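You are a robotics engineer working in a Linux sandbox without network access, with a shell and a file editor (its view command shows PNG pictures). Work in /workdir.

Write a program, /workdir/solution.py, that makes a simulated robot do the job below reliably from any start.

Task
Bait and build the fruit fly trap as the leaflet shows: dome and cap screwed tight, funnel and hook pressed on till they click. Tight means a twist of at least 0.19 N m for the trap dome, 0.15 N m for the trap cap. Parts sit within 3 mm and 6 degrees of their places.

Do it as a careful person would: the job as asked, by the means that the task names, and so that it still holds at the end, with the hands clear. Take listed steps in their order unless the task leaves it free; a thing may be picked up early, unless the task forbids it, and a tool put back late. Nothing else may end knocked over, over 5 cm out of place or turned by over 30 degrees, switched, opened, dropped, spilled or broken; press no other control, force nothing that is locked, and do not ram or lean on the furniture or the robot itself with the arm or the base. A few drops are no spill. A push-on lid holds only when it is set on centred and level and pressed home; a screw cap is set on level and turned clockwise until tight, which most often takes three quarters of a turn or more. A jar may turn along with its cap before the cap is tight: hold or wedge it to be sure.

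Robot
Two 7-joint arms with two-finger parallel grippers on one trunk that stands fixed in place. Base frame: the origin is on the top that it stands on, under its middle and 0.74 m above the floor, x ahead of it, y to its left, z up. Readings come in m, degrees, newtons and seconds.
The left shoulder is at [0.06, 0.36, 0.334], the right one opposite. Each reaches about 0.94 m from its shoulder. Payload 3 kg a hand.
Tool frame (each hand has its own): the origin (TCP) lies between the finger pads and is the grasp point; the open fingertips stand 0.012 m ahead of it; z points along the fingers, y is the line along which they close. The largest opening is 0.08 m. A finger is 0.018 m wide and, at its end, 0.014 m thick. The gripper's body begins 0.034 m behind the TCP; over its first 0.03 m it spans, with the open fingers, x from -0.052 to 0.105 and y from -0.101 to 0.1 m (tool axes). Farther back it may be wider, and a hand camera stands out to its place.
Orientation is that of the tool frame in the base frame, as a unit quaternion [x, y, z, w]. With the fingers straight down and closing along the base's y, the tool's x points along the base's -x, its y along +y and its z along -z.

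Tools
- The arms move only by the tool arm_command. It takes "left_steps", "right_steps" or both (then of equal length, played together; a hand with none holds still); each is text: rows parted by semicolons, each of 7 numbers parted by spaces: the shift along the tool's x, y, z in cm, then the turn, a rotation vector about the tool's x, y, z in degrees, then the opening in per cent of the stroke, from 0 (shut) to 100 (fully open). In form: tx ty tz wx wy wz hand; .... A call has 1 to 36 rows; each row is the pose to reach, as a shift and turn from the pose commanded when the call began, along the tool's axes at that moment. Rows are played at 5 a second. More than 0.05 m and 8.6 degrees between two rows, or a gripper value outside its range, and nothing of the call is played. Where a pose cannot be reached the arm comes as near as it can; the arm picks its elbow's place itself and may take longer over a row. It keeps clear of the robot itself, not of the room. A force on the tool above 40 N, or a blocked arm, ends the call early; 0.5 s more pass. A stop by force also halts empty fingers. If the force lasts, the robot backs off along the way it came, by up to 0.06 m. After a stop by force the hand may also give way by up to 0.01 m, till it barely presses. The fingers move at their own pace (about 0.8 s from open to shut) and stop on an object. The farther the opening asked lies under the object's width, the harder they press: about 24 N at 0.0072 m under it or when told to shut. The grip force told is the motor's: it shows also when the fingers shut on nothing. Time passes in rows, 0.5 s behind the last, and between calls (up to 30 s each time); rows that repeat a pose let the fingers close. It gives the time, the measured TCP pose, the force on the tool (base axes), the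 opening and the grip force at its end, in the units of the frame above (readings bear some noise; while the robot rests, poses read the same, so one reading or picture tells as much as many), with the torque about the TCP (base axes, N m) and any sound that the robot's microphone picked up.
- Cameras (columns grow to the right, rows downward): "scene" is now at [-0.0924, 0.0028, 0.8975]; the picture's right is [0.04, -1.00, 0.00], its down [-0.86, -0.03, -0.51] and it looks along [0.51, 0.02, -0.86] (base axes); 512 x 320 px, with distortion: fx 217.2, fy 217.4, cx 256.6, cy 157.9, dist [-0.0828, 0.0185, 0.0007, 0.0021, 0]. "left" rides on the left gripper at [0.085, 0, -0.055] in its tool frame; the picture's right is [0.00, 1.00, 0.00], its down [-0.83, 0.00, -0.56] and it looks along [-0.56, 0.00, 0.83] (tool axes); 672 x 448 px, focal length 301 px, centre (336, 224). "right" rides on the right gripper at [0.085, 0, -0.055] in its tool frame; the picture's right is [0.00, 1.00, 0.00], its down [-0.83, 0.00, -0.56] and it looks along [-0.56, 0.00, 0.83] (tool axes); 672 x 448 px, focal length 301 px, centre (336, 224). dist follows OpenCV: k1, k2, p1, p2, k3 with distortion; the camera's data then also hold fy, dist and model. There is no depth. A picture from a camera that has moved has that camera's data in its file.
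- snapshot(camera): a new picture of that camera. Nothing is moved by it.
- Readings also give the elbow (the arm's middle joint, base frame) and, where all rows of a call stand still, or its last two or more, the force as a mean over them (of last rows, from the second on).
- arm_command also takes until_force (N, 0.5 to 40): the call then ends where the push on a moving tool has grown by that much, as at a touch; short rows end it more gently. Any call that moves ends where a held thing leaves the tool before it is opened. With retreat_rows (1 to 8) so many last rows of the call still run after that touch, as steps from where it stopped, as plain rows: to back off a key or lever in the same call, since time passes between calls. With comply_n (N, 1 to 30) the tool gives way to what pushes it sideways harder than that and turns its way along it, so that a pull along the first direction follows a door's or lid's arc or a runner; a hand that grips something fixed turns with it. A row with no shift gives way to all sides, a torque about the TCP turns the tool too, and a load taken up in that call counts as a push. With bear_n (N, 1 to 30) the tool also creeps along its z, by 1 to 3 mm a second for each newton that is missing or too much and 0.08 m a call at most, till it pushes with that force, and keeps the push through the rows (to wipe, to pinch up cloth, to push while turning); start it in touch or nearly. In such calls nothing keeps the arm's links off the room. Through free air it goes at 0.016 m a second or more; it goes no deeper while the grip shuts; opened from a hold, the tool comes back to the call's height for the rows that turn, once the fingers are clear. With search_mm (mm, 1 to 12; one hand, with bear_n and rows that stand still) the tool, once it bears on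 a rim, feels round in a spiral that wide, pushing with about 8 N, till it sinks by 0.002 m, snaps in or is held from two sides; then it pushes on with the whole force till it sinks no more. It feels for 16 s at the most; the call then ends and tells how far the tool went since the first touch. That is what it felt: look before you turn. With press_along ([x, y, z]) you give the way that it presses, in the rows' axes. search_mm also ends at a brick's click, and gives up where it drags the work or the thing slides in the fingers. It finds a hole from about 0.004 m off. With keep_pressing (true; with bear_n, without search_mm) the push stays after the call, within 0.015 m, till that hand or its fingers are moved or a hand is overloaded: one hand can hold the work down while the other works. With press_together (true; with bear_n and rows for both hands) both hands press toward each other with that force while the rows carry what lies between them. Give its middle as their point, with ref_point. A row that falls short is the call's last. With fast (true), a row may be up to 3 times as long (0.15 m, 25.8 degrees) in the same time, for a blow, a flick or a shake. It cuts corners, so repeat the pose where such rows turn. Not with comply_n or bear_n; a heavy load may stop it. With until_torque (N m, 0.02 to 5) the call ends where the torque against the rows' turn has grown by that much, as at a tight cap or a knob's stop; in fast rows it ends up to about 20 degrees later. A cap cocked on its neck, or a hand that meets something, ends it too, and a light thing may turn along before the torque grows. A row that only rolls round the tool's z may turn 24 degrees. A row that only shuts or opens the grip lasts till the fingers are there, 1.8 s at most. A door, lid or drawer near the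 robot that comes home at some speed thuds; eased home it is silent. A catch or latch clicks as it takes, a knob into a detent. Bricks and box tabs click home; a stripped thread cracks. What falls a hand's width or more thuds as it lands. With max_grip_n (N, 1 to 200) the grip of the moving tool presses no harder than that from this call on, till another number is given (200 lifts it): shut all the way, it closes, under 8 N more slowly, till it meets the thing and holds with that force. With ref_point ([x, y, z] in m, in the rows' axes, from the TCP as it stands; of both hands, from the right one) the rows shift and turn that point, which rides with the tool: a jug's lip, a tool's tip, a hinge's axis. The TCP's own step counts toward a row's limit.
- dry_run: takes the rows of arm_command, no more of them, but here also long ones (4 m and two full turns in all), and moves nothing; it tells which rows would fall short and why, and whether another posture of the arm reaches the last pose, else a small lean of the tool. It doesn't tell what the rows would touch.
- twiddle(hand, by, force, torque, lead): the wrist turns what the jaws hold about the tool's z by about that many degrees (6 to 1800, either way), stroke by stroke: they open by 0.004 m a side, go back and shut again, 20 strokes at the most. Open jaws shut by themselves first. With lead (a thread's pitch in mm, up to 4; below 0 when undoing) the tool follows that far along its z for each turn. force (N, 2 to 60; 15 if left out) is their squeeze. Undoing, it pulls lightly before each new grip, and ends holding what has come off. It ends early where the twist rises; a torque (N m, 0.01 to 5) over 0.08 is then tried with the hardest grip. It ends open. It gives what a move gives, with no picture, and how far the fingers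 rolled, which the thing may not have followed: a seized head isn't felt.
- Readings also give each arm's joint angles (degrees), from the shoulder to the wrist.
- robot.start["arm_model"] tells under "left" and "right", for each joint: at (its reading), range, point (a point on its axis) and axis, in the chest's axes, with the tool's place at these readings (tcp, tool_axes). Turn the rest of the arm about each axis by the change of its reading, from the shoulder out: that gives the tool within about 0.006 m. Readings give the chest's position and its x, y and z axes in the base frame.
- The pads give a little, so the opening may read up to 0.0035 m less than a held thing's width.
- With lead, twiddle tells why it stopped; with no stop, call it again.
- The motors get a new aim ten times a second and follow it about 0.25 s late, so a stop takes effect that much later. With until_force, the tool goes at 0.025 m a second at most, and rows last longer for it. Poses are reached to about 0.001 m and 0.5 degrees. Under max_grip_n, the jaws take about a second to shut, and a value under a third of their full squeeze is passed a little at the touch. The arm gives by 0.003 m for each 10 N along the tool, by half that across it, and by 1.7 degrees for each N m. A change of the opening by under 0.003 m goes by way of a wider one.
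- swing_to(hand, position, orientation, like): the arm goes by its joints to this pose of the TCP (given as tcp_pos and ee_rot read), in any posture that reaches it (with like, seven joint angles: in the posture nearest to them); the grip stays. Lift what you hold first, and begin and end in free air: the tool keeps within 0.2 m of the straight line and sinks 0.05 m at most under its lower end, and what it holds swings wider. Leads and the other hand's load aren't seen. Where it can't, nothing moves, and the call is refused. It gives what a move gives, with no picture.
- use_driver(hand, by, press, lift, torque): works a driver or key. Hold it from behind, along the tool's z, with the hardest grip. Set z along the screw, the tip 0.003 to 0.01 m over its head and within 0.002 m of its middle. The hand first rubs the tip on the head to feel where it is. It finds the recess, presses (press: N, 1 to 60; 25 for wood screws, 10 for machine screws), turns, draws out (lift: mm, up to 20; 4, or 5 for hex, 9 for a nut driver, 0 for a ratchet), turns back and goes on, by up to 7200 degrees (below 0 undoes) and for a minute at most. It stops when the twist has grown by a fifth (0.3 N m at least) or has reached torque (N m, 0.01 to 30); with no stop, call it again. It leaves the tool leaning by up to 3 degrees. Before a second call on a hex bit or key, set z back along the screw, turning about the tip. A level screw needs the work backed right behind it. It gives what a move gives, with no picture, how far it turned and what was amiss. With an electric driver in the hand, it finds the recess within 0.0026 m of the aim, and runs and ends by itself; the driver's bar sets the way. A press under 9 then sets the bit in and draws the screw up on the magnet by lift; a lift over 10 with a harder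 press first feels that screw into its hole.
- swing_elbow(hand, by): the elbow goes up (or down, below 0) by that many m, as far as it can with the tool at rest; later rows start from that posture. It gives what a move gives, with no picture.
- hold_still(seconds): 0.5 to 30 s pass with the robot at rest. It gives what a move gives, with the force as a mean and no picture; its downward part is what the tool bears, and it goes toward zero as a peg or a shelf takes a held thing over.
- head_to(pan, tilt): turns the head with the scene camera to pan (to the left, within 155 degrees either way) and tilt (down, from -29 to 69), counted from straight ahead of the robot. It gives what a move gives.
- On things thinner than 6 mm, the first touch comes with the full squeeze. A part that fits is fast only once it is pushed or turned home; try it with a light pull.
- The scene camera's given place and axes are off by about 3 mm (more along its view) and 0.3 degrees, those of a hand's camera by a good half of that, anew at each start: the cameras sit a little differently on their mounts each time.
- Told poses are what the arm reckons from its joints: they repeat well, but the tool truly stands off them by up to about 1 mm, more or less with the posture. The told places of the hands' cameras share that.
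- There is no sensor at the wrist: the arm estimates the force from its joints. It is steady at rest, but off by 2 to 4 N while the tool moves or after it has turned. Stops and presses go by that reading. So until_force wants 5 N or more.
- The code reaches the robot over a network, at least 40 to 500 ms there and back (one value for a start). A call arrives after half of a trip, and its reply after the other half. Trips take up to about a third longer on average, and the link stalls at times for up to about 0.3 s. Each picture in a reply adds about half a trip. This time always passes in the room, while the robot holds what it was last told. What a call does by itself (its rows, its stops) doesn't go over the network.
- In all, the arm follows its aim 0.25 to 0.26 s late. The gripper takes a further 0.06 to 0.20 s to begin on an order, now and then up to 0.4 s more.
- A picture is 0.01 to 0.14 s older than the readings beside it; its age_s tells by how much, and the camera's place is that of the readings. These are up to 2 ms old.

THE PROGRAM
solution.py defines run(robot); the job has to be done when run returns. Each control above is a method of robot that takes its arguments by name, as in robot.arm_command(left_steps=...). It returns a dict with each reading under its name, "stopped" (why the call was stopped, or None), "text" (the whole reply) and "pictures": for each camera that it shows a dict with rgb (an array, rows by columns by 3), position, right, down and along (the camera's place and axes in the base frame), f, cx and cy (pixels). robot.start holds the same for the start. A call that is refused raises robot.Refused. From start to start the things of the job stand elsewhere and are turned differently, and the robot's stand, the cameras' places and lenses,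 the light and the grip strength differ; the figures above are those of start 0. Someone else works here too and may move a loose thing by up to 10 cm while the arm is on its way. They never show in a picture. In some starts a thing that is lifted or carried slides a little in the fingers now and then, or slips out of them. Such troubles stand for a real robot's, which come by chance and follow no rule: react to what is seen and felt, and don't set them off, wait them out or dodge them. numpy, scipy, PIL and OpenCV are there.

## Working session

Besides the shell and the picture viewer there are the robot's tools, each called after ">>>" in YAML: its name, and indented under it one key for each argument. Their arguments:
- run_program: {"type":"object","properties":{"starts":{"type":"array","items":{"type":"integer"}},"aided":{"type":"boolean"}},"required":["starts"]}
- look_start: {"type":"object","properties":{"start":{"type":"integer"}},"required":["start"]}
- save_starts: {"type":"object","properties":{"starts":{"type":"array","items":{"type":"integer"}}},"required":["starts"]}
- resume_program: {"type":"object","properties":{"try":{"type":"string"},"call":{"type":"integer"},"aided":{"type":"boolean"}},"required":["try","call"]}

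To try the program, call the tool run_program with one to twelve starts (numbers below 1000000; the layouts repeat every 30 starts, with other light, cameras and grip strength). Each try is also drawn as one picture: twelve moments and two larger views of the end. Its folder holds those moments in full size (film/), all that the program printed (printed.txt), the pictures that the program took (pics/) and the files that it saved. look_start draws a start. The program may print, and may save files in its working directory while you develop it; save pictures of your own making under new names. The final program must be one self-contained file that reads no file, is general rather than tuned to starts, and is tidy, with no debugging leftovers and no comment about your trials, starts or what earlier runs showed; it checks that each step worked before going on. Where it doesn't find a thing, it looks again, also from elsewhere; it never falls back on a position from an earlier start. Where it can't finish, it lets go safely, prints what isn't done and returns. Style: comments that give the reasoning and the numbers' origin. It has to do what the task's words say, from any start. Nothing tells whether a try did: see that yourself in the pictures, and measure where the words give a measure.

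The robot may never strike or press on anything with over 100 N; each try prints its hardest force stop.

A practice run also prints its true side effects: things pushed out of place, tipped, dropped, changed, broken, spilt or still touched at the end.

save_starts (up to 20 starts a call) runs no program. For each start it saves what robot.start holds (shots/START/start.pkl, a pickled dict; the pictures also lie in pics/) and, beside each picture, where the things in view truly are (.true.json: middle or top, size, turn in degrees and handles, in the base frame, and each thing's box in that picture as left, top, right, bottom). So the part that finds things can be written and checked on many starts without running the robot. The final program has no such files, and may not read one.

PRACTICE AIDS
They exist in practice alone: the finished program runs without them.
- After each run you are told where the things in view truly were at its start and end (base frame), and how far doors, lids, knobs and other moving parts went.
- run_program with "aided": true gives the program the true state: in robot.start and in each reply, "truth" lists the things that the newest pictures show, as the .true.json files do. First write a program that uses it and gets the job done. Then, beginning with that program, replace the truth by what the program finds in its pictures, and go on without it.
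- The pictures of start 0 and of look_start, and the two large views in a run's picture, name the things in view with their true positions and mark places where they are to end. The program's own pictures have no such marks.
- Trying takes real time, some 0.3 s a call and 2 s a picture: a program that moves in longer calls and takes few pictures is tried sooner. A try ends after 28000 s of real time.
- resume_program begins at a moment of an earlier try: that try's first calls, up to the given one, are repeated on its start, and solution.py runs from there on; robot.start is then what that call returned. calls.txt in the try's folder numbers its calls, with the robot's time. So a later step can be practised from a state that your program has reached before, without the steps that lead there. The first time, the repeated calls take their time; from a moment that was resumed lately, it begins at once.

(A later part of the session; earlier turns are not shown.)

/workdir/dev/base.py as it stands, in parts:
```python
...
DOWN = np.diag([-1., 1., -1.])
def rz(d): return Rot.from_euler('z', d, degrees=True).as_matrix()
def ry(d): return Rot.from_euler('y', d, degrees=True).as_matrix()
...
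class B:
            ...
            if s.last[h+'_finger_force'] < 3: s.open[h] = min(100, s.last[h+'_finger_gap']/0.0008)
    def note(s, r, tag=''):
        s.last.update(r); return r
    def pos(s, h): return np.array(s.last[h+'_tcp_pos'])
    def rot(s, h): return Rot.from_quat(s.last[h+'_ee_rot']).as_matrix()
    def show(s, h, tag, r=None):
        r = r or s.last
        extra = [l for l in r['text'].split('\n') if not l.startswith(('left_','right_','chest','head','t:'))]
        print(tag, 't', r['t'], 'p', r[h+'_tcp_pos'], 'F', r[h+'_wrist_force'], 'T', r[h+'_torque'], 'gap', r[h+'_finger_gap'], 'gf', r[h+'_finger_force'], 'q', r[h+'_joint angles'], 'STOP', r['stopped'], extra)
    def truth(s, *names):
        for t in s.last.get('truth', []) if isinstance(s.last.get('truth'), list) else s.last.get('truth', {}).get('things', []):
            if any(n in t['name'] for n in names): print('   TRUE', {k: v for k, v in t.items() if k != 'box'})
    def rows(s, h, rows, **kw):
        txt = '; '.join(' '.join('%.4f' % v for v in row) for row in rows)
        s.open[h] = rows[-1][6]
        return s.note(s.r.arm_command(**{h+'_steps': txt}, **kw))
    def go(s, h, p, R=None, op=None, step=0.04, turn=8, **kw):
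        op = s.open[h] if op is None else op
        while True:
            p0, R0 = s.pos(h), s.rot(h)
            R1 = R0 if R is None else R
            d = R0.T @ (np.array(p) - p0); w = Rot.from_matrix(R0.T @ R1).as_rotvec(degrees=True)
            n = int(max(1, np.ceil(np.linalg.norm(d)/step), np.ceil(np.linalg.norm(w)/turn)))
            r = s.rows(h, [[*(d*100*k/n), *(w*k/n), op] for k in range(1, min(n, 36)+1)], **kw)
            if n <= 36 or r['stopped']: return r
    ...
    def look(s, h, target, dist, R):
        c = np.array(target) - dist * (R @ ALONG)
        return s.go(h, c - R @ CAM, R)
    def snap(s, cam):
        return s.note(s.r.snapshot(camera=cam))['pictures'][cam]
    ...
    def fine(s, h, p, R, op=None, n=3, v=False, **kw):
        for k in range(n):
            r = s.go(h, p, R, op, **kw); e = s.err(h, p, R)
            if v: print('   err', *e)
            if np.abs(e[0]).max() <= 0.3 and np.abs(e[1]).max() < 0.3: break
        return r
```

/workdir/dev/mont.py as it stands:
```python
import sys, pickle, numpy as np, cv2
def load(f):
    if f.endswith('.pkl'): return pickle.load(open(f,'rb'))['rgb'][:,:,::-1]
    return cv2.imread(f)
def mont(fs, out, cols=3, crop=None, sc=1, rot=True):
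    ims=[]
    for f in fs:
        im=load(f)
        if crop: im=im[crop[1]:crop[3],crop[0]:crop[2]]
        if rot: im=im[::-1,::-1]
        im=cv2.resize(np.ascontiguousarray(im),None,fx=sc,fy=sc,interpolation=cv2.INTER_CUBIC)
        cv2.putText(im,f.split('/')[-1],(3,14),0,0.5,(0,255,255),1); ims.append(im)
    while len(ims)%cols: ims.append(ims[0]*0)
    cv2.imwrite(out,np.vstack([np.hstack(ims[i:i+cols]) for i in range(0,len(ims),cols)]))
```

```bash
cd /workdir && cat > dev/last.sh <<'EOF'
#!/bin/bash
d=$(ls -d /workdir/runs/* | tail -1); echo $d
sed -E "s/,? ?\"(left|right) joints allow a turn[^\"]*\"//; s/ q \[[^]]*\]//; s/STOP None //; s/'size': \[[^]]*\], //" $d/printed.txt
EOF
chmod +x dev/last.sh; dev/last.sh
```

```text
/workdir/runs/004_start0
   err [ 0.1 -0.5  0.5] [ 0.34  0.11 -0.11]
   err [ 0.  -0.5  0.4] [-0.34  0.11 -0.11]
   err [ 0.4  0.5 -0.9] [-0.34  0.11 -0.23]
   err [-0.3  0.4  0.3] [ 0.23 -0.46  0.34]
   err [ 0.1 -0.6  0.5] [ 0.23  0.11 -0.11]
over t 9.8 p [0.3051, 0.1994, 0.0805] F [-0.1, -0.3, -2.8] T [-0.04, 0.15, 0.0] gap 0.0638 gf 0.1 []
   err [-0.7  0.6 -0.5] [-0.23  0.    0.34]
   err [ 0.8 -0.8 -0.3] [ 0.23  0.11 -0.23]
   err [-0.5  0.3  0.7] [-0.23  0.11 -0.23]
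   err [-0.3  0.1 -0.7] [0.34 0.11 0.34]
   err [0.6 0.6 0.4] [-0.23 -0.46 -0.11]
at t 15.5 p [0.3056, 0.2006, 0.0234] F [-1.5, -1.5, -2.3] T [0.15, -0.17, 0.01] gap 0.0638 gf 0.1 []
grip t 17.2 p [0.3057, 0.2005, 0.0233] F [-0.7, -2.5, -3.6] T [0.19, -0.11, -0.01] gap 0.0407 gf 24.1 []
lift t 18.3 p [0.3048, 0.1998, 0.0998] F [0.1, 0.2, -3.7] T [-0.05, -0.02, -0.05] gap 0.0399 gf 21.9 []
   TRUE {'name': 'entry funnel', 'centre': [0.304, 0.2, 0.103], 'yaw': -80.0, 'tilt': 1, 'foot_top_z': [0.085, 0.122]}
   err [ 1.1 -0.2  1.1] [-0.23  0.    0.  ]
   err [-0.2  0.   0. ] [-0.23 -0.11  0.11]
over t 20.9 p [0.3448, 0.04, 0.1] F [-1.6, -0.5, -2.2] T [-0.03, -0.32, -0.17] gap 0.0399 gf 22.0 []
   TRUE {'name': 'entry funnel', 'centre': [0.344, 0.04, 0.103], 'yaw': -80.0, 'tilt': 1, 'foot_top_z': [0.085, 0.122]}
   err [0.3 0.2 0.1] [0.   0.   0.11]
near t 22.0 p [0.3453, 0.0402, 0.0561] F [-0.5, 0.0, -3.3] T [-0.03, 0.0, 0.01] gap 0.0399 gf 22.4 []
touch t 23.6 p [0.3449, 0.0401, 0.0504] F [0.7, 0.4, -0.7] T [-0.03, -0.09, -0.15] gap 0.0399 gf 22.4 STOP stopped in row 5 (left hand): the force on the tool changed by as much as was asked; the commanded pose now lies on the row's line, as far along as the tool got [, "stopped in row 5 (left hand): the force on the tool changed by as much as was asked; the commanded pose now lies on the row's line, as far along as the tool got"]
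   TRUE {'name': 'entry funnel', 'centre': [0.344, 0.04, 0.053], 'yaw': -80.0, 'tilt': 1, 'foot_top_z': [0.035, 0.072]}
   TRUE {'name': 'trap bowl', 'centre': [0.345, 0.04, 0.033], 'yaw': -90.0, 'tilt': 0, 'foot_top_z': [0.008, 0.058]}
push t 24.5 p [0.345, 0.04, 0.0486] F [0.6, 1.0, 0.6] T [-0.19, -0.07, -0.03] gap 0.0399 gf 22.2 []
   TRUE {'name': 'entry funnel', 'centre': [0.344, 0.04, 0.052], 'yaw': -80.0, 'tilt': 1, 'foot_top_z': [0.033, 0.07]}
push t 25.3 p [0.345, 0.0403, 0.0476] F [-1.3, 1.4, 1.6] T [-0.18, -0.27, 0.07] gap 0.0399 gf 22.2 []
   TRUE {'name': 'entry funnel', 'centre': [0.344, 0.04, 0.051], 'yaw': -80.0, 'tilt': 1, 'foot_top_z': [0.032, 0.069]}
push t 26.1 p [0.3449, 0.0399, 0.046] F [-1.1, 0.7, 0.7] T [-0.1, -0.21, -0.05] gap 0.0399 gf 22.3 []
   TRUE {'name': 'entry funnel', 'centre': [0.344, 0.04, 0.049], 'yaw': -80.0, 'tilt': 1, 'foot_top_z': [0.03, 0.067]}
push t 26.9 p [0.3449, 0.041, 0.0443] F [0.4, -0.4, 3.1] T [-0.04, -0.05, -0.16] gap 0.0399 gf 22.4 []
   TRUE {'name': 'entry funnel', 'centre': [0.344, 0.041, 0.047], 'yaw': -80.0, 'tilt': 1, 'foot_top_z': [0.029, 0.066]}
push t 27.8 p [0.3447, 0.0407, 0.0424] F [-1.1, 1.1, 1.1] T [-0.1, -0.2, -0.02] gap 0.0399 gf 22.4 []
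   TRUE {'name': 'entry funnel', 'centre': [0.344, 0.041, 0.045], 'yaw': -80.0, 'tilt': 1, 'foot_top_z': [0.027, 0.064]}
push t 28.6 p [0.3452, 0.0406, 0.0418] F [-0.3, 0.5, 0.5] T [0.13, -0.41, 0.0] gap 0.0399 gf 22.2 [, 'heard: snap']
   TRUE {'name': 'entry funnel', 'centre': [0.344, 0.041, 0.045], 'yaw': -80.0, 'tilt': 1, 'foot_top_z': [0.026, 0.063]}
push t 29.3 p [0.3453, 0.0406, 0.041] F [-0.1, -0.8, 5.2] T [0.14, -0.11, -0.05] gap 0.0399 gf 22.0 []
   TRUE {'name': 'entry funnel', 'centre': [0.344, 0.041, 0.044], 'yaw': -80.0, 'tilt': 0, 'foot_top_z': [0.026, 0.062]}
push t 30.1 p [0.3453, 0.0406, 0.0409] F [1.5, 0.1, 9.8] T [0.15, -0.06, -0.11] gap 0.0399 gf 22.2 []
   TRUE {'name': 'entry funnel', 'centre': [0.344, 0.04, 0.044], 'yaw': -80.0, 'tilt': 0, 'foot_top_z': [0.026, 0.062]}
push t 30.9 p [0.3453, 0.0406, 0.0408] F [0.8, 0.8, 13.3] T [0.08, -0.07, -0.08] gap 0.0399 gf 22.1 []
   TRUE {'name': 'entry funnel', 'centre': [0.344, 0.04, 0.044], 'yaw': -80.0, 'tilt': 0, 'foot_top_z': [0.026, 0.062]}
push t 31.7 p [0.3454, 0.0406, 0.0406] F [0.8, 1.4, 16.3] T [-0.01, -0.02, -0.06] gap 0.0399 gf 22.7 []
   TRUE {'name': 'entry funnel', 'centre': [0.344, 0.04, 0.044], 'yaw': -80.0, 'tilt': 0, 'foot_top_z': [0.026, 0.062]}
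   TRUE {'name': 'entry funnel', 'centre': [0.344, 0.04, 0.044], 'yaw': -80.0, 'tilt': 0, 'foot_top_z': [0.026, 0.062]}
   TRUE {'name': 'trap bowl', 'centre': [0.344, 0.04, 0.033], 'yaw': -90.0, 'tilt': 0, 'foot_top_z': [0.008, 0.058]}
relax t 32.6 p [0.3453, 0.0406, 0.0406] F [4.1, -0.4, 2.3] T [-0.08, -0.05, -0.01] gap 0.0395 gf 22.1 []
open t 33.6 p [0.3439, 0.0402, 0.0406] F [-0.2, -1.4, 2.0] T [0.01, -0.15, -0.05] gap 0.0467 gf 0.2 []
up t 34.6 p [0.3461, 0.0404, 0.1104] F [0.7, -2.3, -0.4] T [0.28, -0.06, -0.09] gap 0.0467 gf 0.1 []
   TRUE {'name': 'entry funnel', 'centre': [0.344, 0.04, 0.044], 'yaw': -79.0, 'tilt': 0, 'foot_top_z': [0.026, 0.062]}
   TRUE {'name': 'trap bowl', 'centre': [0.344, 0.04, 0.033], 'yaw': -90.0, 'tilt': 0, 'foot_top_z': [0.008, 0.058]}
```

```bash
cd /workdir && cat > /tmp/t.py <<'EOF'
import numpy as np
def clear(th,off,grip,zb,op=1.5):
    s,c=np.sin(np.radians(th)),np.cos(np.radians(th))
    X=np.array([-c,s]); Z=np.array([-s,-c])
    # tablet axis at TCP x - off; pad front edge crosses it at:
    t=(off-12*s)/c; zl=t*s-12*c
    tcp=np.array([-36+off, zb+18-grip-zl])
    zs=np.linspace(12,-34,93); thick=np.interp(-zs,[-12,4,20,34],[14,14,26,26]); w=np.interp(-zs,[-12,4,20,34],[9,9,10.5,10.5])
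    rim=1e9; fun=1e9
    for z,tk,ww in zip(zs,thick,w):
        p=tcp+ww*X+z*Z; r=np.hypot(p[0],9+op+tk)
        d=49.25-r; rim=min(rim, d if p[1]<58 else (np.hypot(max(d,0),p[1]-58)))
        p=tcp-ww*X+z*Z; r=np.hypot(min(p[0],0),9)
        if p[1]<62: fun=min(fun,r-np.interp(p[1],[39,62],[20.5,11]))
    body=min((tcp-x*X-34*Z)[1]-62 for x in (0,18))
    return rim,fun,body,tcp
for zb in (12,14,16,18,20):
  for grip in (5,7):
    best=max(((min(clear(th,off,grip,zb)[:3]),th,off) for th in range(0,40,2) for off in range(-2,9)))
    print(zb,grip,best,np.round(clear(best[1],best[2],grip,zb)[:3],1),clear(best[1],best[2],grip,zb)[3])
EOF
python3 /tmp/t.py
cat > dev/e4.py <<'EOF'
def run(robot):
    b = B(robot); h='left'
    R = ry(22) @ DOWN
    b.go(h, [0.410, 0.2, 0.10], R, 50); b.show(h, 'over'); print(b.last['left_elbow'])
    b.fine(h, [0.410, 0.2, 0.031], R, 50, n=2, v=True, step=0.02); b.show(h, 'at')
    b.grip(h, 0, max_grip_n=12); b.show(h, 'grip'); b.truth('tablet')
    b.go(h, [0.410, 0.2, 0.10], R); b.show(h, 'lift')
    pickle.dump(b.snap(h), open('held.pkl','wb')); b.truth('tablet')
    b.fine(h, [0.3135, 0.04, 0.10], R, v=True, n=2); b.show(h, 'over')
    pickle.dump(b.snap(h), open('held2.pkl','wb')); b.truth('tablet', 'bowl')
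    b.fine(h, [0.3135, 0.04, 0.05], R, v=True, n=2, step=0.01); b.show(h, 'near')
    pickle.dump(b.snap(h), open('near.pkl','wb')); b.truth('tablet')
    for k in range(14):
        d = R.T @ np.array([0,0,-0.15])
        r = b.rows(h, [[*d,0,0,0,0]]); b.show(h, 'push'); b.truth('tablet')
        if r['left_wrist_force'][2] > 6 or r['stopped']: break
    pickle.dump(b.snap(h), open('push.pkl','wb')); b.truth('tablet', 'bowl')
    b.rows(h, [[*(-d*2),0,0,0,0]]); b.show(h, 'relax')
    b.grip(h, 27); b.show(h, 'open')
    b.go(h, [0.3135, 0.04, 0.11], R, step=0.02); b.show(h, 'up')
    b.look(h, [0.33, 0.04, 0.05], 0.14, ry(30) @ DOWN)
    pickle.dump(b.snap(h), open('after.pkl','wb')); b.truth('tablet', 'bowl')
EOF
cat dev/base.py dev/e4.py > solution.py
```

```text
12 5 (np.float64(-0.31184018161208016), 18, 7) [ 0.2 -0.3  0.1] [-29.          35.34310882]
12 7 (np.float64(-0.8021992127755766), 16, 7) [-0.3 -0.7 -0.8] [-29.          33.47637553]
14 5 (np.float64(0.46792441745660796), 18, 7) [0.8 0.5 2.1] [-29.          37.34310882]
14 7 (np.float64(-0.31184018161208016), 18, 7) [ 0.2 -0.3  0.1] [-29.          35.34310882]
16 5 (np.float64(1.1293368518525497), 18, 7) [1.3 1.1 4.1] [-29.          39.34310882]
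16 7 (np.float64(0.46792441745660796), 18, 7) [0.8 0.5 2.1] [-29.          37.34310882]
18 5 (np.float64(1.5227544222726763), 16, 7) [1.5 1.8 7.2] [-29.          41.47637553]
18 7 (np.float64(1.1293368518525497), 18, 7) [1.3 1.1 4.1] [-29.          39.34310882]
20 5 (np.float64(1.7998989668171674), 14, 7) [ 1.8  2.2 10.3] [-29.          43.62206753]
20 7 (np.float64(1.5227544222726763), 16, 7) [1.5 1.8 7.2] [-29.          41.47637553]
```

>>> resume_program:
  try: "004_start0"
  call: 37
  aided: true

```text
start 0: the program ran to its end; ended at 61 s after 29 calls; force stops 0; side effects: none; picture: runs/005_start0/film.png
truly, at the start (base frame, m): lure basket middle [0.305, -0.11, 0.033], turned -90.0 degrees; lure stick middle [0.405, -0.11, 0.031], turned -90.0 degrees; entry funnel middle [0.305, 0.2, 0.026], turned -90.0 degrees; trap dome middle [0.385, 0.33, 0.052], turned -90.0 degrees; trap cap middle [0.325, -0.21, 0.027], turned -90.0 degrees; hanging hook middle [0.425, -0.23, 0.051], turned -90.0 degrees; fly trap leaflet middle [0.645, 0.033, 0.133], turned -90.0 degrees; orange t-shirt middle [0.643, 0.674, 0.05], its own corners (two of the hem, then the upper outer ends) [[0.74, 0.632, 0.006], [0.709, 0.65, 0.005], [0.74, 0.714, 0.034], [0.739, 0.7, 0.008]], the middle of its top edge [0.587, 0.695, 0.085], 12% lying open; laundry tub middle [0.639, 0.68, 0.04], turned -90.0 degrees; trap bowl middle [0.345, 0.04, 0.033], turned -90.0 degrees; folded orange t-shirt middle [0.343, 0.658, 0.029], turned -89.0 degrees
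truly, at the end (base frame, m): yeast tablet middle [0.297, 0.039, 0.033], turned -87.0 degrees; lure basket middle [0.305, -0.11, 0.033], turned -90.0 degrees; lure stick middle [0.405, -0.11, 0.031], turned -90.0 degrees; entry funnel middle [0.332, 0.041, 0.056], turned -77.0 degrees; trap cap middle [0.325, -0.21, 0.027], turned -90.0 degrees; hanging hook middle [0.425, -0.23, 0.051], turned -90.0 degrees; trap bowl middle [0.332, 0.041, 0.045], turned -88.0 degrees; fly trap board middle [0.345, 0.04, 0.01], turned -90.0 degrees; fly trap leaflet middle [0.645, 0.033, 0.133], turned -90.0 degrees
09, 0.04, 0.023], 'size': [0.018, 0.018, 0.018], 'yaw': -90.0, 'tilt': 0, 'foot_top_z': [0.014, 0.032]}
push t 54.2 p [0.3133, 0.0409, 0.0361] F [-0.3, -0.3, 1.3] T [0.17, -0.21, -0.08] gap 0.0171 gf 11.1 q [-73.3, -38.2, 124.7, 137.8, 62.6, 57.1, 0.3] STOP None ["left joints allow a turn about the tool's z of: [220.0, -120.0]"]
   TRUE {'name': 'yeast tablet', 'centre': [0.309, 0.041, 0.021], 'size': [0.018, 0.018, 0.018], 'yaw': -90.0, 'tilt': 0, 'foot_top_z': [0.012, 0.031]}
push t 55.0 p [0.313, 0.0398, 0.0357] F [0.4, 0.6, 5.9] T [-0.13, -0.1, 0.02] gap 0.0171 gf 11.6 q [-73.2, -38.3, 124.8, 137.8, 62.8, 56.9, 0.4] STOP None ["left joints allow a turn about the tool's z of: [220.0, -120.0]"]
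   TRUE {'name': 'yeast tablet', 'centre': [0.309, 0.04, 0.021], 'size': [0.018, 0.018, 0.018], 'yaw': -90.0, 'tilt': 0, 'foot_top_z': [0.012, 0.03]}
push t 55.7 p [0.3131, 0.0397, 0.0356] F [-2.6, 1.1, 9.1] T [0.02, -0.32, 0.05] gap 0.0171 gf 11.0 q [-73.2, -38.3, 124.8, 137.8, 62.8, 56.9, 0.4] STOP None ["left joints allow a turn about the tool's z of: [220.0, -120.0]"]
   TRUE {'name': 'yeast tablet', 'centre': [0.309, 0.04, 0.021], 'size': [0.018, 0.018, 0.018], 'yaw': -90.0, 'tilt': 0, 'foot_top_z': [0.012, 0.03]}
   TRUE {'name': 'yeast tablet', 'centre': [0.309, 0.04, 0.021], 'size': [0.018, 0.018, 0.018], 'yaw': -90.0, 'tilt': 0, 'foot_top_z': [0.012, 0.03]}
   TRUE {'name': 'trap bowl', 'centre': [0.345, 0.04, 0.033], 'size': [0.132, 0.11, 0.05], 'yaw': -90.0, 'tilt': 0, 'foot_top_z': [0.008, 0.058]}
relax t 56.6 p [0.3141, 0.0399, 0.0357] F [-1.7, 0.2, 0.3] T [-0.04, -0.09, 0.05] gap 0.0171 gf 11.6 q [-73.5, -38.4, 124.8, 137.5, 62.6, 57.2, 0.4] STOP None ["left joints allow a turn about the tool's z of: [220.0, -120.0]"]
open t 58.1 p [0.3134, 0.0401, 0.0357] F [-2.8, 0.9, 1.0] T [-0.16, -0.41, 0.07] gap 0.0213 gf 0.0 q [-73.3, -38.3, 124.8, 137.7, 62.7, 57.1, 0.4] STOP None ["left joints allow a turn about the tool's z of: [220.0, -120.0]"]
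up t 59.5 p [0.3139, 0.0407, 0.1105] F [-1.0, 0.6, -1.0] T [0.01, -0.13, -0.06] gap 0.0213 gf 0.1 q [-61.9, -27.2, 110.2, 140.9, 50.0, 59.3, 9.0] STOP None ["left joints allow a turn about the tool's z of: [230.0, -120.0]"]
   TRUE {'name': 'yeast tablet', 'centre': [0.297, 0.039, 0.033], 'size': [0.018, 0.018, 0.018], 'yaw': -87.0, 'tilt': 0, 'foot_top_z': [0.024, 0.042]}
   TRUE {'name': 'trap bowl', 'centre': [0.332, 0.041, 0.045], 'size': [0.132, 0.11, 0.05], 'yaw': -88.0, 'tilt': 0, 'foot_top_z': [0.02, 0.07]}
```

```bash
cd /workdir && dev/last.sh | cut -c1-200
```

```text
/workdir/runs/005_start0
over t 36.4 p [0.4103, 0.2002, 0.1003] F [-2.8, -0.9, -0.3] T [0.07, -0.33, -0.03] gap 0.0395 gf 0.0 []
[0.117, 0.1621, 0.5872]
   err [ 0.5 -0.1 -0.3] [ 0.4  -0.21  0.27]
   err [-0.5 -0.3  0.1] [-0.04 -0.32 -0.23]
at t 38.8 p [0.4095, 0.1997, 0.0311] F [0.2, -1.3, 0.6] T [0.21, -0.02, -0.06] gap 0.0395 gf 0.1 []
grip t 40.8 p [0.4096, 0.1999, 0.0318] F [-1.9, -1.5, 2.9] T [0.18, -0.31, 0.01] gap 0.0171 gf 11.1 []
   TRUE {'name': 'yeast tablet', 'centre': [0.405, 0.2, 0.017], 'yaw': -90.0, 'tilt': 0, 'foot_top_z': [0.008, 0.026]}
lift t 41.8 p [0.4098, 0.1998, 0.0998] F [-0.1, 0.0, 0.6] T [-0.05, -0.04, 0.06] gap 0.0171 gf 10.1 []
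   TRUE {'name': 'yeast tablet', 'centre': [0.405, 0.2, 0.085], 'yaw': -89.0, 'tilt': 1, 'foot_top_z': [0.076, 0.094]}
   err [0.  0.4 0. ] [-0.04  0.01 -0.22]
   err [-0.1  0.3  0. ] [-0.04  0.15 -0.23]
over t 44.2 p [0.3134, 0.0403, 0.1] F [-3.0, -1.5, 0.4] T [0.1, -0.22, -0.14] gap 0.0171 gf 10.5 []
   TRUE {'name': 'yeast tablet', 'centre': [0.309, 0.04, 0.085], 'yaw': -90.0, 'tilt': 0, 'foot_top_z': [0.076, 0.095]}
   TRUE {'name': 'trap bowl', 'centre': [0.344, 0.04, 0.033], 'yaw': -90.0, 'tilt': 0, 'foot_top_z': [0.008, 0.058]}
   err [ 0.  -0.4  0.5] [-0.05  0.01  0.36]
   err [-0.3  0.2 -0.4] [-0.13  0.01 -0.09]
near t 47.0 p [0.3132, 0.0402, 0.0496] F [-1.5, -0.4, 1.0] T [0.04, -0.18, 0.01] gap 0.0171 gf 10.6 []
   TRUE {'name': 'yeast tablet', 'centre': [0.309, 0.041, 0.035], 'yaw': -90.0, 'tilt': 0, 'foot_top_z': [0.026, 0.044]}
push t 47.9 p [0.3133, 0.0402, 0.0485] F [-1.1, -0.6, 0.6] T [0.05, -0.24, 0.05] gap 0.0171 gf 10.7 []
   TRUE {'name': 'yeast tablet', 'centre': [0.309, 0.04, 0.034], 'yaw': -90.0, 'tilt': 0, 'foot_top_z': [0.025, 0.043]}
push t 48.7 p [0.3133, 0.0402, 0.047] F [-0.4, -0.8, 0.1] T [0.04, -0.11, -0.01] gap 0.0171 gf 11.2 []
   TRUE {'name': 'yeast tablet', 'centre': [0.309, 0.04, 0.032], 'yaw': -90.0, 'tilt': 0, 'foot_top_z': [0.023, 0.041]}
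push t 49.5 p [0.3133, 0.0402, 0.0453] F [-0.7, -2.3, 2.2] T [0.2, -0.25, -0.14] gap 0.0171 gf 11.5 []
   TRUE {'name': 'yeast tablet', 'centre': [0.309, 0.04, 0.031], 'yaw': -90.0, 'tilt': 0, 'foot_top_z': [0.022, 0.04]}
push t 50.3 p [0.3132, 0.0403, 0.0437] F [-1.6, -0.3, 1.3] T [0.11, -0.2, 0.04] gap 0.0171 gf 11.1 []
   TRUE {'name': 'yeast tablet', 'centre': [0.309, 0.04, 0.029], 'yaw': -90.0, 'tilt': 0, 'foot_top_z': [0.02, 0.038]}
push t 51.0 p [0.3131, 0.0401, 0.0421] F [-2.5, 0.6, 2.5] T [-0.12, -0.19, 0.04] gap 0.0171 gf 10.7 []
   TRUE {'name': 'yeast tablet', 'centre': [0.309, 0.04, 0.027], 'yaw': -90.0, 'tilt': 0, 'foot_top_z': [0.018, 0.036]}
push t 51.8 p [0.3134, 0.04, 0.0409] F [0.2, -0.3, 1.3] T [0.02, -0.06, -0.04] gap 0.0171 gf 11.2 []
   TRUE {'name': 'yeast tablet', 'centre': [0.309, 0.04, 0.026], 'yaw': -90.0, 'tilt': 0, 'foot_top_z': [0.017, 0.035]}
push t 52.6 p [0.3133, 0.04, 0.0394] F [0.3, 0.2, 1.5] T [-0.03, -0.13, -0.03] gap 0.0171 gf 11.2 []
   TRUE {'name': 'yeast tablet', 'centre': [0.309, 0.04, 0.025], 'yaw': -90.0, 'tilt': 0, 'foot_top_z': [0.016, 0.034]}
push t 53.4 p [0.3132, 0.04, 0.0378] F [-1.1, -1.1, 2.3] T [0.02, -0.23, -0.06] gap 0.0171 gf 11.1 []
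   TRUE {'name': 'yeast tablet', 'centre': [0.309, 0.04, 0.023], 'yaw': -90.0, 'tilt': 0, 'foot_top_z': [0.014, 0.032]}
push t 54.2 p [0.3133, 0.0409, 0.0361] F [-0.3, -0.3, 1.3] T [0.17, -0.21, -0.08] gap 0.0171 gf 11.1 []
   TRUE {'name': 'yeast tablet', 'centre': [0.309, 0.041, 0.021], 'yaw': -90.0, 'tilt': 0, 'foot_top_z': [0.012, 0.031]}
push t 55.0 p [0.313, 0.0398, 0.0357] F [0.4, 0.6, 5.9] T [-0.13, -0.1, 0.02] gap 0.0171 gf 11.6 []
   TRUE {'name': 'yeast tablet', 'centre': [0.309, 0.04, 0.021], 'yaw': -90.0, 'tilt': 0, 'foot_top_z': [0.012, 0.03]}
push t 55.7 p [0.3131, 0.0397, 0.0356] F [-2.6, 1.1, 9.1] T [0.02, -0.32, 0.05] gap 0.0171 gf 11.0 []
   TRUE {'name': 'yeast tablet', 'centre': [0.309, 0.04, 0.021], 'yaw': -90.0, 'tilt': 0, 'foot_top_z': [0.012, 0.03]}
   TRUE {'name': 'yeast tablet', 'centre': [0.309, 0.04, 0.021], 'yaw': -90.0, 'tilt': 0, 'foot_top_z': [0.012, 0.03]}
   TRUE {'name': 'trap bowl', 'centre': [0.345, 0.04, 0.033], 'yaw': -90.0, 'tilt': 0, 'foot_top_z': [0.008, 0.058]}
relax t 56.6 p [0.3141, 0.0399, 0.0357] F [-1.7, 0.2, 0.3] T [-0.04, -0.09, 0.05] gap 0.0171 gf 11.6 []
open t 58.1 p [0.3134, 0.0401, 0.0357] F [-2.8, 0.9, 1.0] T [-0.16, -0.41, 0.07] gap 0.0213 gf 0.0 []
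up t 59.5 p [0.3139, 0.0407, 0.1105] F [-1.0, 0.6, -1.0] T [0.01, -0.13, -0.06] gap 0.0213 gf 0.1 []
   TRUE {'name': 'yeast tablet', 'centre': [0.297, 0.039, 0.033], 'yaw': -87.0, 'tilt': 0, 'foot_top_z': [0.024, 0.042]}
   TRUE {'name': 'trap bowl', 'centre': [0.332, 0.041, 0.045], 'yaw': -88.0, 'tilt': 0, 'foot_top_z': [0.02, 0.07]}
```

```bash
cd /workdir && python3 -c "
import sys; sys.path.insert(0,'dev')
from mont import *
d='runs/005_start0/'; e='runs/004_start0/'
mont([e+'held2.pkl',e+'touch.pkl',e+'after.pkl',d+'held2.pkl',d+'push.pkl',d+'after.pkl'],'/tmp/a.png',3,(86,68,586,448),1.2)"
```

```text
(no output)
```

View /tmp/a.png

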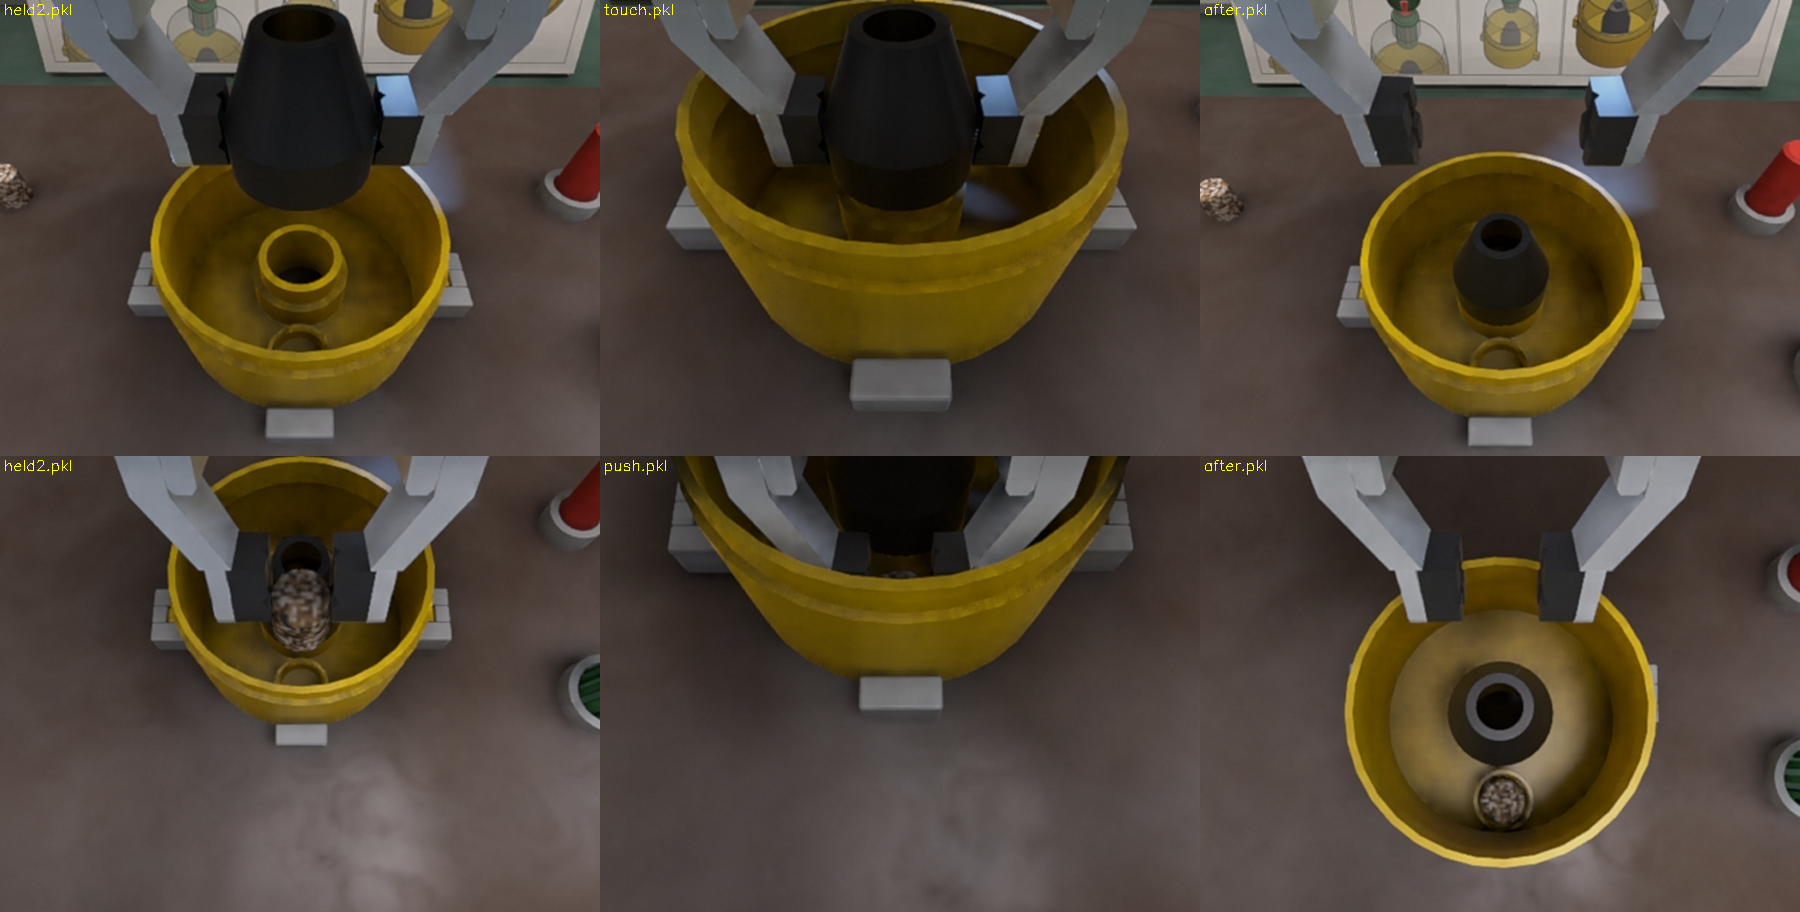

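View /workdir/runs/005_start0/film.png

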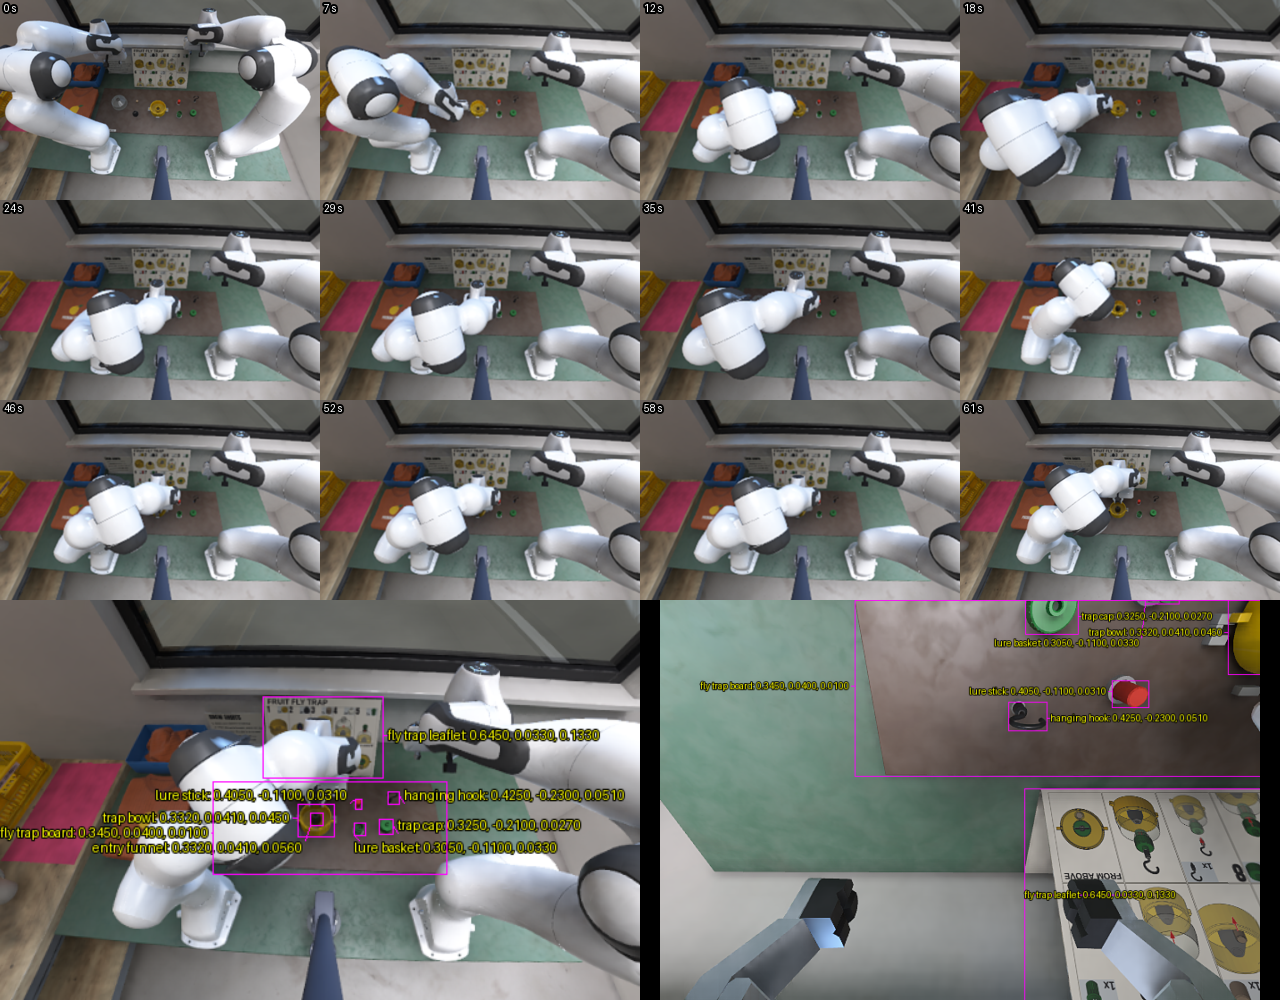

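```bash
cd /workdir && python3 - <<'EOF'
s=open('dev/base.py').read()
s=s.replace("""    def note(s, r, tag=''):""","""        s.cmd = {h: (s.pos(h), s.rot(h)) for h in ('left','right')}
    def note(s, r, tag=''):""")
s=s.replace("""        return s.note(s.r.arm_command(**{h+'_steps': txt}, **kw))""","""        r = s.note(s.r.arm_command(**{h+'_steps': txt}, **kw))
        p0, R0 = s.cmd[h]
        if r['stopped'] or 'bear_n' in kw or 'out of reach' in r['text']: s.sync(h)
        else: s.cmd[h] = (p0 + R0 @ np.array(rows[-1][:3])/100, R0 @ Rot.from_rotvec(rows[-1][3:6], degrees=True).as_matrix())
        return r
    def sync(s, h): s.cmd[h] = (s.pos(h), s.rot(h))""")
s=s.replace("p0, R0 = s.pos(h), s.rot(h)","p0, R0 = s.cmd[h]")
s=s.replace("""            if np.abs(e[0]).max() <= 0.3 and np.abs(e[1]).max() < 0.3: break
""","""            if np.abs(e[0]).max() <= 0.3 and np.abs(e[1]).max() < 0.4: break
            if k < n-1: s.cmd[h] = (s.cmd[h][0] + 0.0005*e[0], Rot.from_rotvec(e[1]*0.5, degrees=True).as_matrix() @ s.cmd[h][1])
""")
s=s.replace("""'STOP', r['stopped'], extra)""","""[e[:170] for e in extra if 'joints allow' not in e])""")
open('dev/base.py','w').write(s)
EOF
cat > dev/e5.py <<'EOF'
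def run(robot):
    b = B(robot); h='left'
    R = ry(18) @ DOWN
    b.go(h, [0.4115, 0.2, 0.10], R, 50); b.show(h, 'over')
    b.fine(h, [0.4115, 0.2, 0.0305], R, 50, n=3, v=True, step=0.02); b.show(h, 'at')
    b.grip(h, 0, max_grip_n=12); b.show(h, 'grip'); b.truth('tablet')
    b.go(h, [0.4115, 0.2, 0.10], R); b.show(h, 'lift')
    b.fine(h, [0.315, 0.04, 0.10], R, v=True, n=3); b.show(h, 'over')
    b.snap(h); b.truth('tablet', 'bowl')
    b.fine(h, [0.315, 0.04, 0.05], R, v=True, n=3, step=0.01); b.show(h, 'near')
    b.go(h, [0.315, 0.04, 0.0385], R, step=0.002); b.show(h, 'in'); b.truth('tablet', 'bowl')
    b.grip(h, 25.7); b.show(h, 'open'); b.truth('tablet', 'bowl')
    for k in range(6):
        b.rows(h, [[0,0,-0.5,0,0,0,25.7]]); b.truth('bowl')
    b.go(h, [0.33, 0.04, 0.11], R, step=0.02); b.show(h, 'up'); b.truth('tablet', 'bowl')
    b.go(h, [0.345, 0.04, 0.15], DOWN, 80, max_grip_n=200)
    b.go(h, [0.385, 0.33, 0.15], DOWN, 80)
    b.fine(h, [0.385, 0.33, 0.087], DOWN, v=True, step=0.02); b.show(h, 'at')
    b.grip(h, 0); b.show(h, 'grip')
    b.go(h, [0.385, 0.33, 0.16], DOWN); pickle.dump(b.snap(h), open('held.pkl','wb')); b.truth('dome')
    b.fine(h, [0.345, 0.04, 0.16], DOWN, v=True); pickle.dump(b.snap(h), open('held2.pkl','wb')); b.truth('dome', 'bowl')
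    R = rz(100) @ DOWN
    b.fine(h, [0.345, 0.04, 0.145], R, v=True); b.show(h, 'near');  b.truth('dome', 'bowl')
    b.go(h, [0.345, 0.04, 0.12], R, step=0.002, until_force=7); b.show(h, 'touch'); pickle.dump(b.snap(h), open('touch.pkl','wb')); b.truth('dome', 'bowl')
    for k in range(11):
        r = b.rows(h, [[0,0,0,0,0,10*j,0] for j in (1,2,3)], bear_n=6, until_torque=0.35); b.show(h, 'turn'); b.truth('dome')
        if r['stopped'] or abs(r['left_torque'][2]) > 0.35: break
    print(r['text'])
EOF
cat dev/base.py dev/e5.py > solution.py
```

```text
(no output)
```

>>> resume_program:
  try: "004_start0"
  call: 37
  aided: true

```text
start 0: the program ran to its end; ended at 84 s after 41 calls; force stops 0; side effects: trap dome is still touched; picture: runs/006_start0/film.png
truly, at the start (base frame, m): lure basket middle [0.305, -0.11, 0.033], turned -90.0 degrees; lure stick middle [0.405, -0.11, 0.031], turned -90.0 degrees; entry funnel middle [0.305, 0.2, 0.026], turned -90.0 degrees; trap dome middle [0.385, 0.33, 0.052], turned -90.0 degrees; trap cap middle [0.325, -0.21, 0.027], turned -90.0 degrees; hanging hook middle [0.425, -0.23, 0.051], turned -90.0 degrees; fly trap leaflet middle [0.645, 0.033, 0.133], turned -90.0 degrees; orange t-shirt middle [0.643, 0.674, 0.05], its own corners (two of the hem, then the upper outer ends) [[0.74, 0.632, 0.006], [0.709, 0.65, 0.005], [0.74, 0.714, 0.034], [0.739, 0.7, 0.008]], the middle of its top edge [0.587, 0.695, 0.085], 12% lying open; laundry tub middle [0.639, 0.68, 0.04], turned -90.0 degrees; trap bowl middle [0.345, 0.04, 0.033], turned -90.0 degrees; folded orange t-shirt middle [0.343, 0.658, 0.029], turned -89.0 degrees
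truly, at the end (base frame, m): yeast tablet middle [0.309, 0.04, 0.021], turned -79.0 degrees; lure basket middle [0.305, -0.11, 0.033], turned -90.0 degrees; lure stick middle [0.405, -0.11, 0.031], turned -90.0 degrees; entry funnel middle [0.345, 0.04, 0.044], turned -80.0 degrees; trap dome middle [0.345, 0.04, 0.094], turned 101.0 degrees; trap cap middle [0.325, -0.21, 0.027], turned -90.0 degrees; hanging hook middle [0.425, -0.23, 0.051], turned -90.0 degrees; trap bowl middle [0.345, 0.04, 0.033], turned -90.0 degrees; fly trap board middle [0.345, 0.04, 0.01], turned -90.0 degrees; fly trap leaflet middle [0.645, 0.033, 0.133], turned -90.0 degrees
.3457, 0.0398, 0.1309] F [0.7, 8.4, 2.8] T [-0.73, 0.23, 0.18] gap 0.0376 gf 23.6 q [-48.0, -19.7, 101.8, 148.9, 38.0, 32.6, -28.5] []
   TRUE {'name': 'trap dome', 'centre': [0.345, 0.04, 0.096], 'size': [0.112, 0.112, 0.088], 'yaw': -140.0, 'tilt': 0, 'foot_top_z': [0.052, 0.14]}
turn t 80.1 p [0.3457, 0.0398, 0.1304] F [0.6, 8.5, 3.4] T [-0.52, -0.03, 0.11] gap 0.0376 gf 23.4 q [-52.1, -13.9, 104.7, 149.9, 28.4, 29.5, -51.8] []
   TRUE {'name': 'trap dome', 'centre': [0.345, 0.04, 0.095], 'size': [0.112, 0.112, 0.088], 'yaw': -170.0, 'tilt': 0, 'foot_top_z': [0.051, 0.139]}
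turn t 81.2 p [0.3459, 0.0396, 0.1301] F [-1.8, 8.7, 7.2] T [-0.64, 0.04, 0.22] gap 0.0376 gf 24.1 q [-58.1, -9.7, 109.6, 150.4, 20.3, 27.9, -76.0] []
   TRUE {'name': 'trap dome', 'centre': [0.345, 0.04, 0.095], 'size': [0.112, 0.112, 0.088], 'yaw': 160.0, 'tilt': 0, 'foot_top_z': [0.051, 0.139]}
turn t 82.4 p [0.3458, 0.0397, 0.1296] F [2.6, 9.2, 4.4] T [-0.74, 0.15, 0.19] gap 0.0376 gf 23.9 q [-63.9, -7.5, 114.6, 150.7, 15.4, 27.0, -102.4] []
   TRUE {'name': 'trap dome', 'centre': [0.345, 0.04, 0.095], 'size': [0.112, 0.112, 0.088], 'yaw': 130.0, 'tilt': 0, 'foot_top_z': [0.051, 0.139]}
turn t 83.9 p [0.3458, 0.0397, 0.1294] F [1.5, 7.8, -4.0] T [-0.84, -0.12, 0.24] gap 0.0376 gf 24.2 q [-68.5, -6.4, 118.9, 150.7, 12.9, 26.8, -130.2] ['stopped in row 3 (left hand): the torque grew by the amount asked; the commanded pose is now the measured one']
   TRUE {'name': 'trap dome', 'centre': [0.345, 0.04, 0.094], 'size': [0.112, 0.112, 0.088], 'yaw': 101.0, 'tilt': 0, 'foot_top_z': [0.05, 0.138]}
t: 83.9
left_tcp_pos: [0.3458, 0.0397, 0.1294]
left_ee_rot: [0.996, 0.094, -0.001, 0.0]
left_wrist_force: [1.5, 7.8, -4.0]
left_torque: [-0.84, -0.12, 0.24]
left_finger_gap: 0.0376
left_finger_force: 24.2
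left_joint angles: [-68.5, -6.4, 118.9, 150.7, 12.9, 26.8, -130.2]
left_elbow: [0.1001, 0.2639, 0.6439]
right_tcp_pos: [0.4198, -0.2999, 0.3]
right_ee_rot: [0.0, 1.0, 0.0, 0.0]
right_wrist_force: [-1.1, 1.5, -1.1]
right_torque: [-0.03, -0.07, -0.06]
right_finger_gap: 0.0802
right_finger_force: 0.0
right_joint angles: [7.7, -30.6, 1.7, 153.8, 1.1, 56.8, 8.6]
right_elbow: [-0.03, -0.3701, 0.6479]
left joints allow a turn about the tool's z of: [80.0, -280.0]
chest position: [0.0002, -0.0, 0.3342]
chest axes: [[1.0, 0.0, 0.0], [0.0, 1.0, 0.0], [0.0, 0.0, 1.0]]
head pan, tilt: [2.3, 59.1]
stopped in row 3 (left hand): the torque grew by the amount asked; the commanded pose is now the measured one
```

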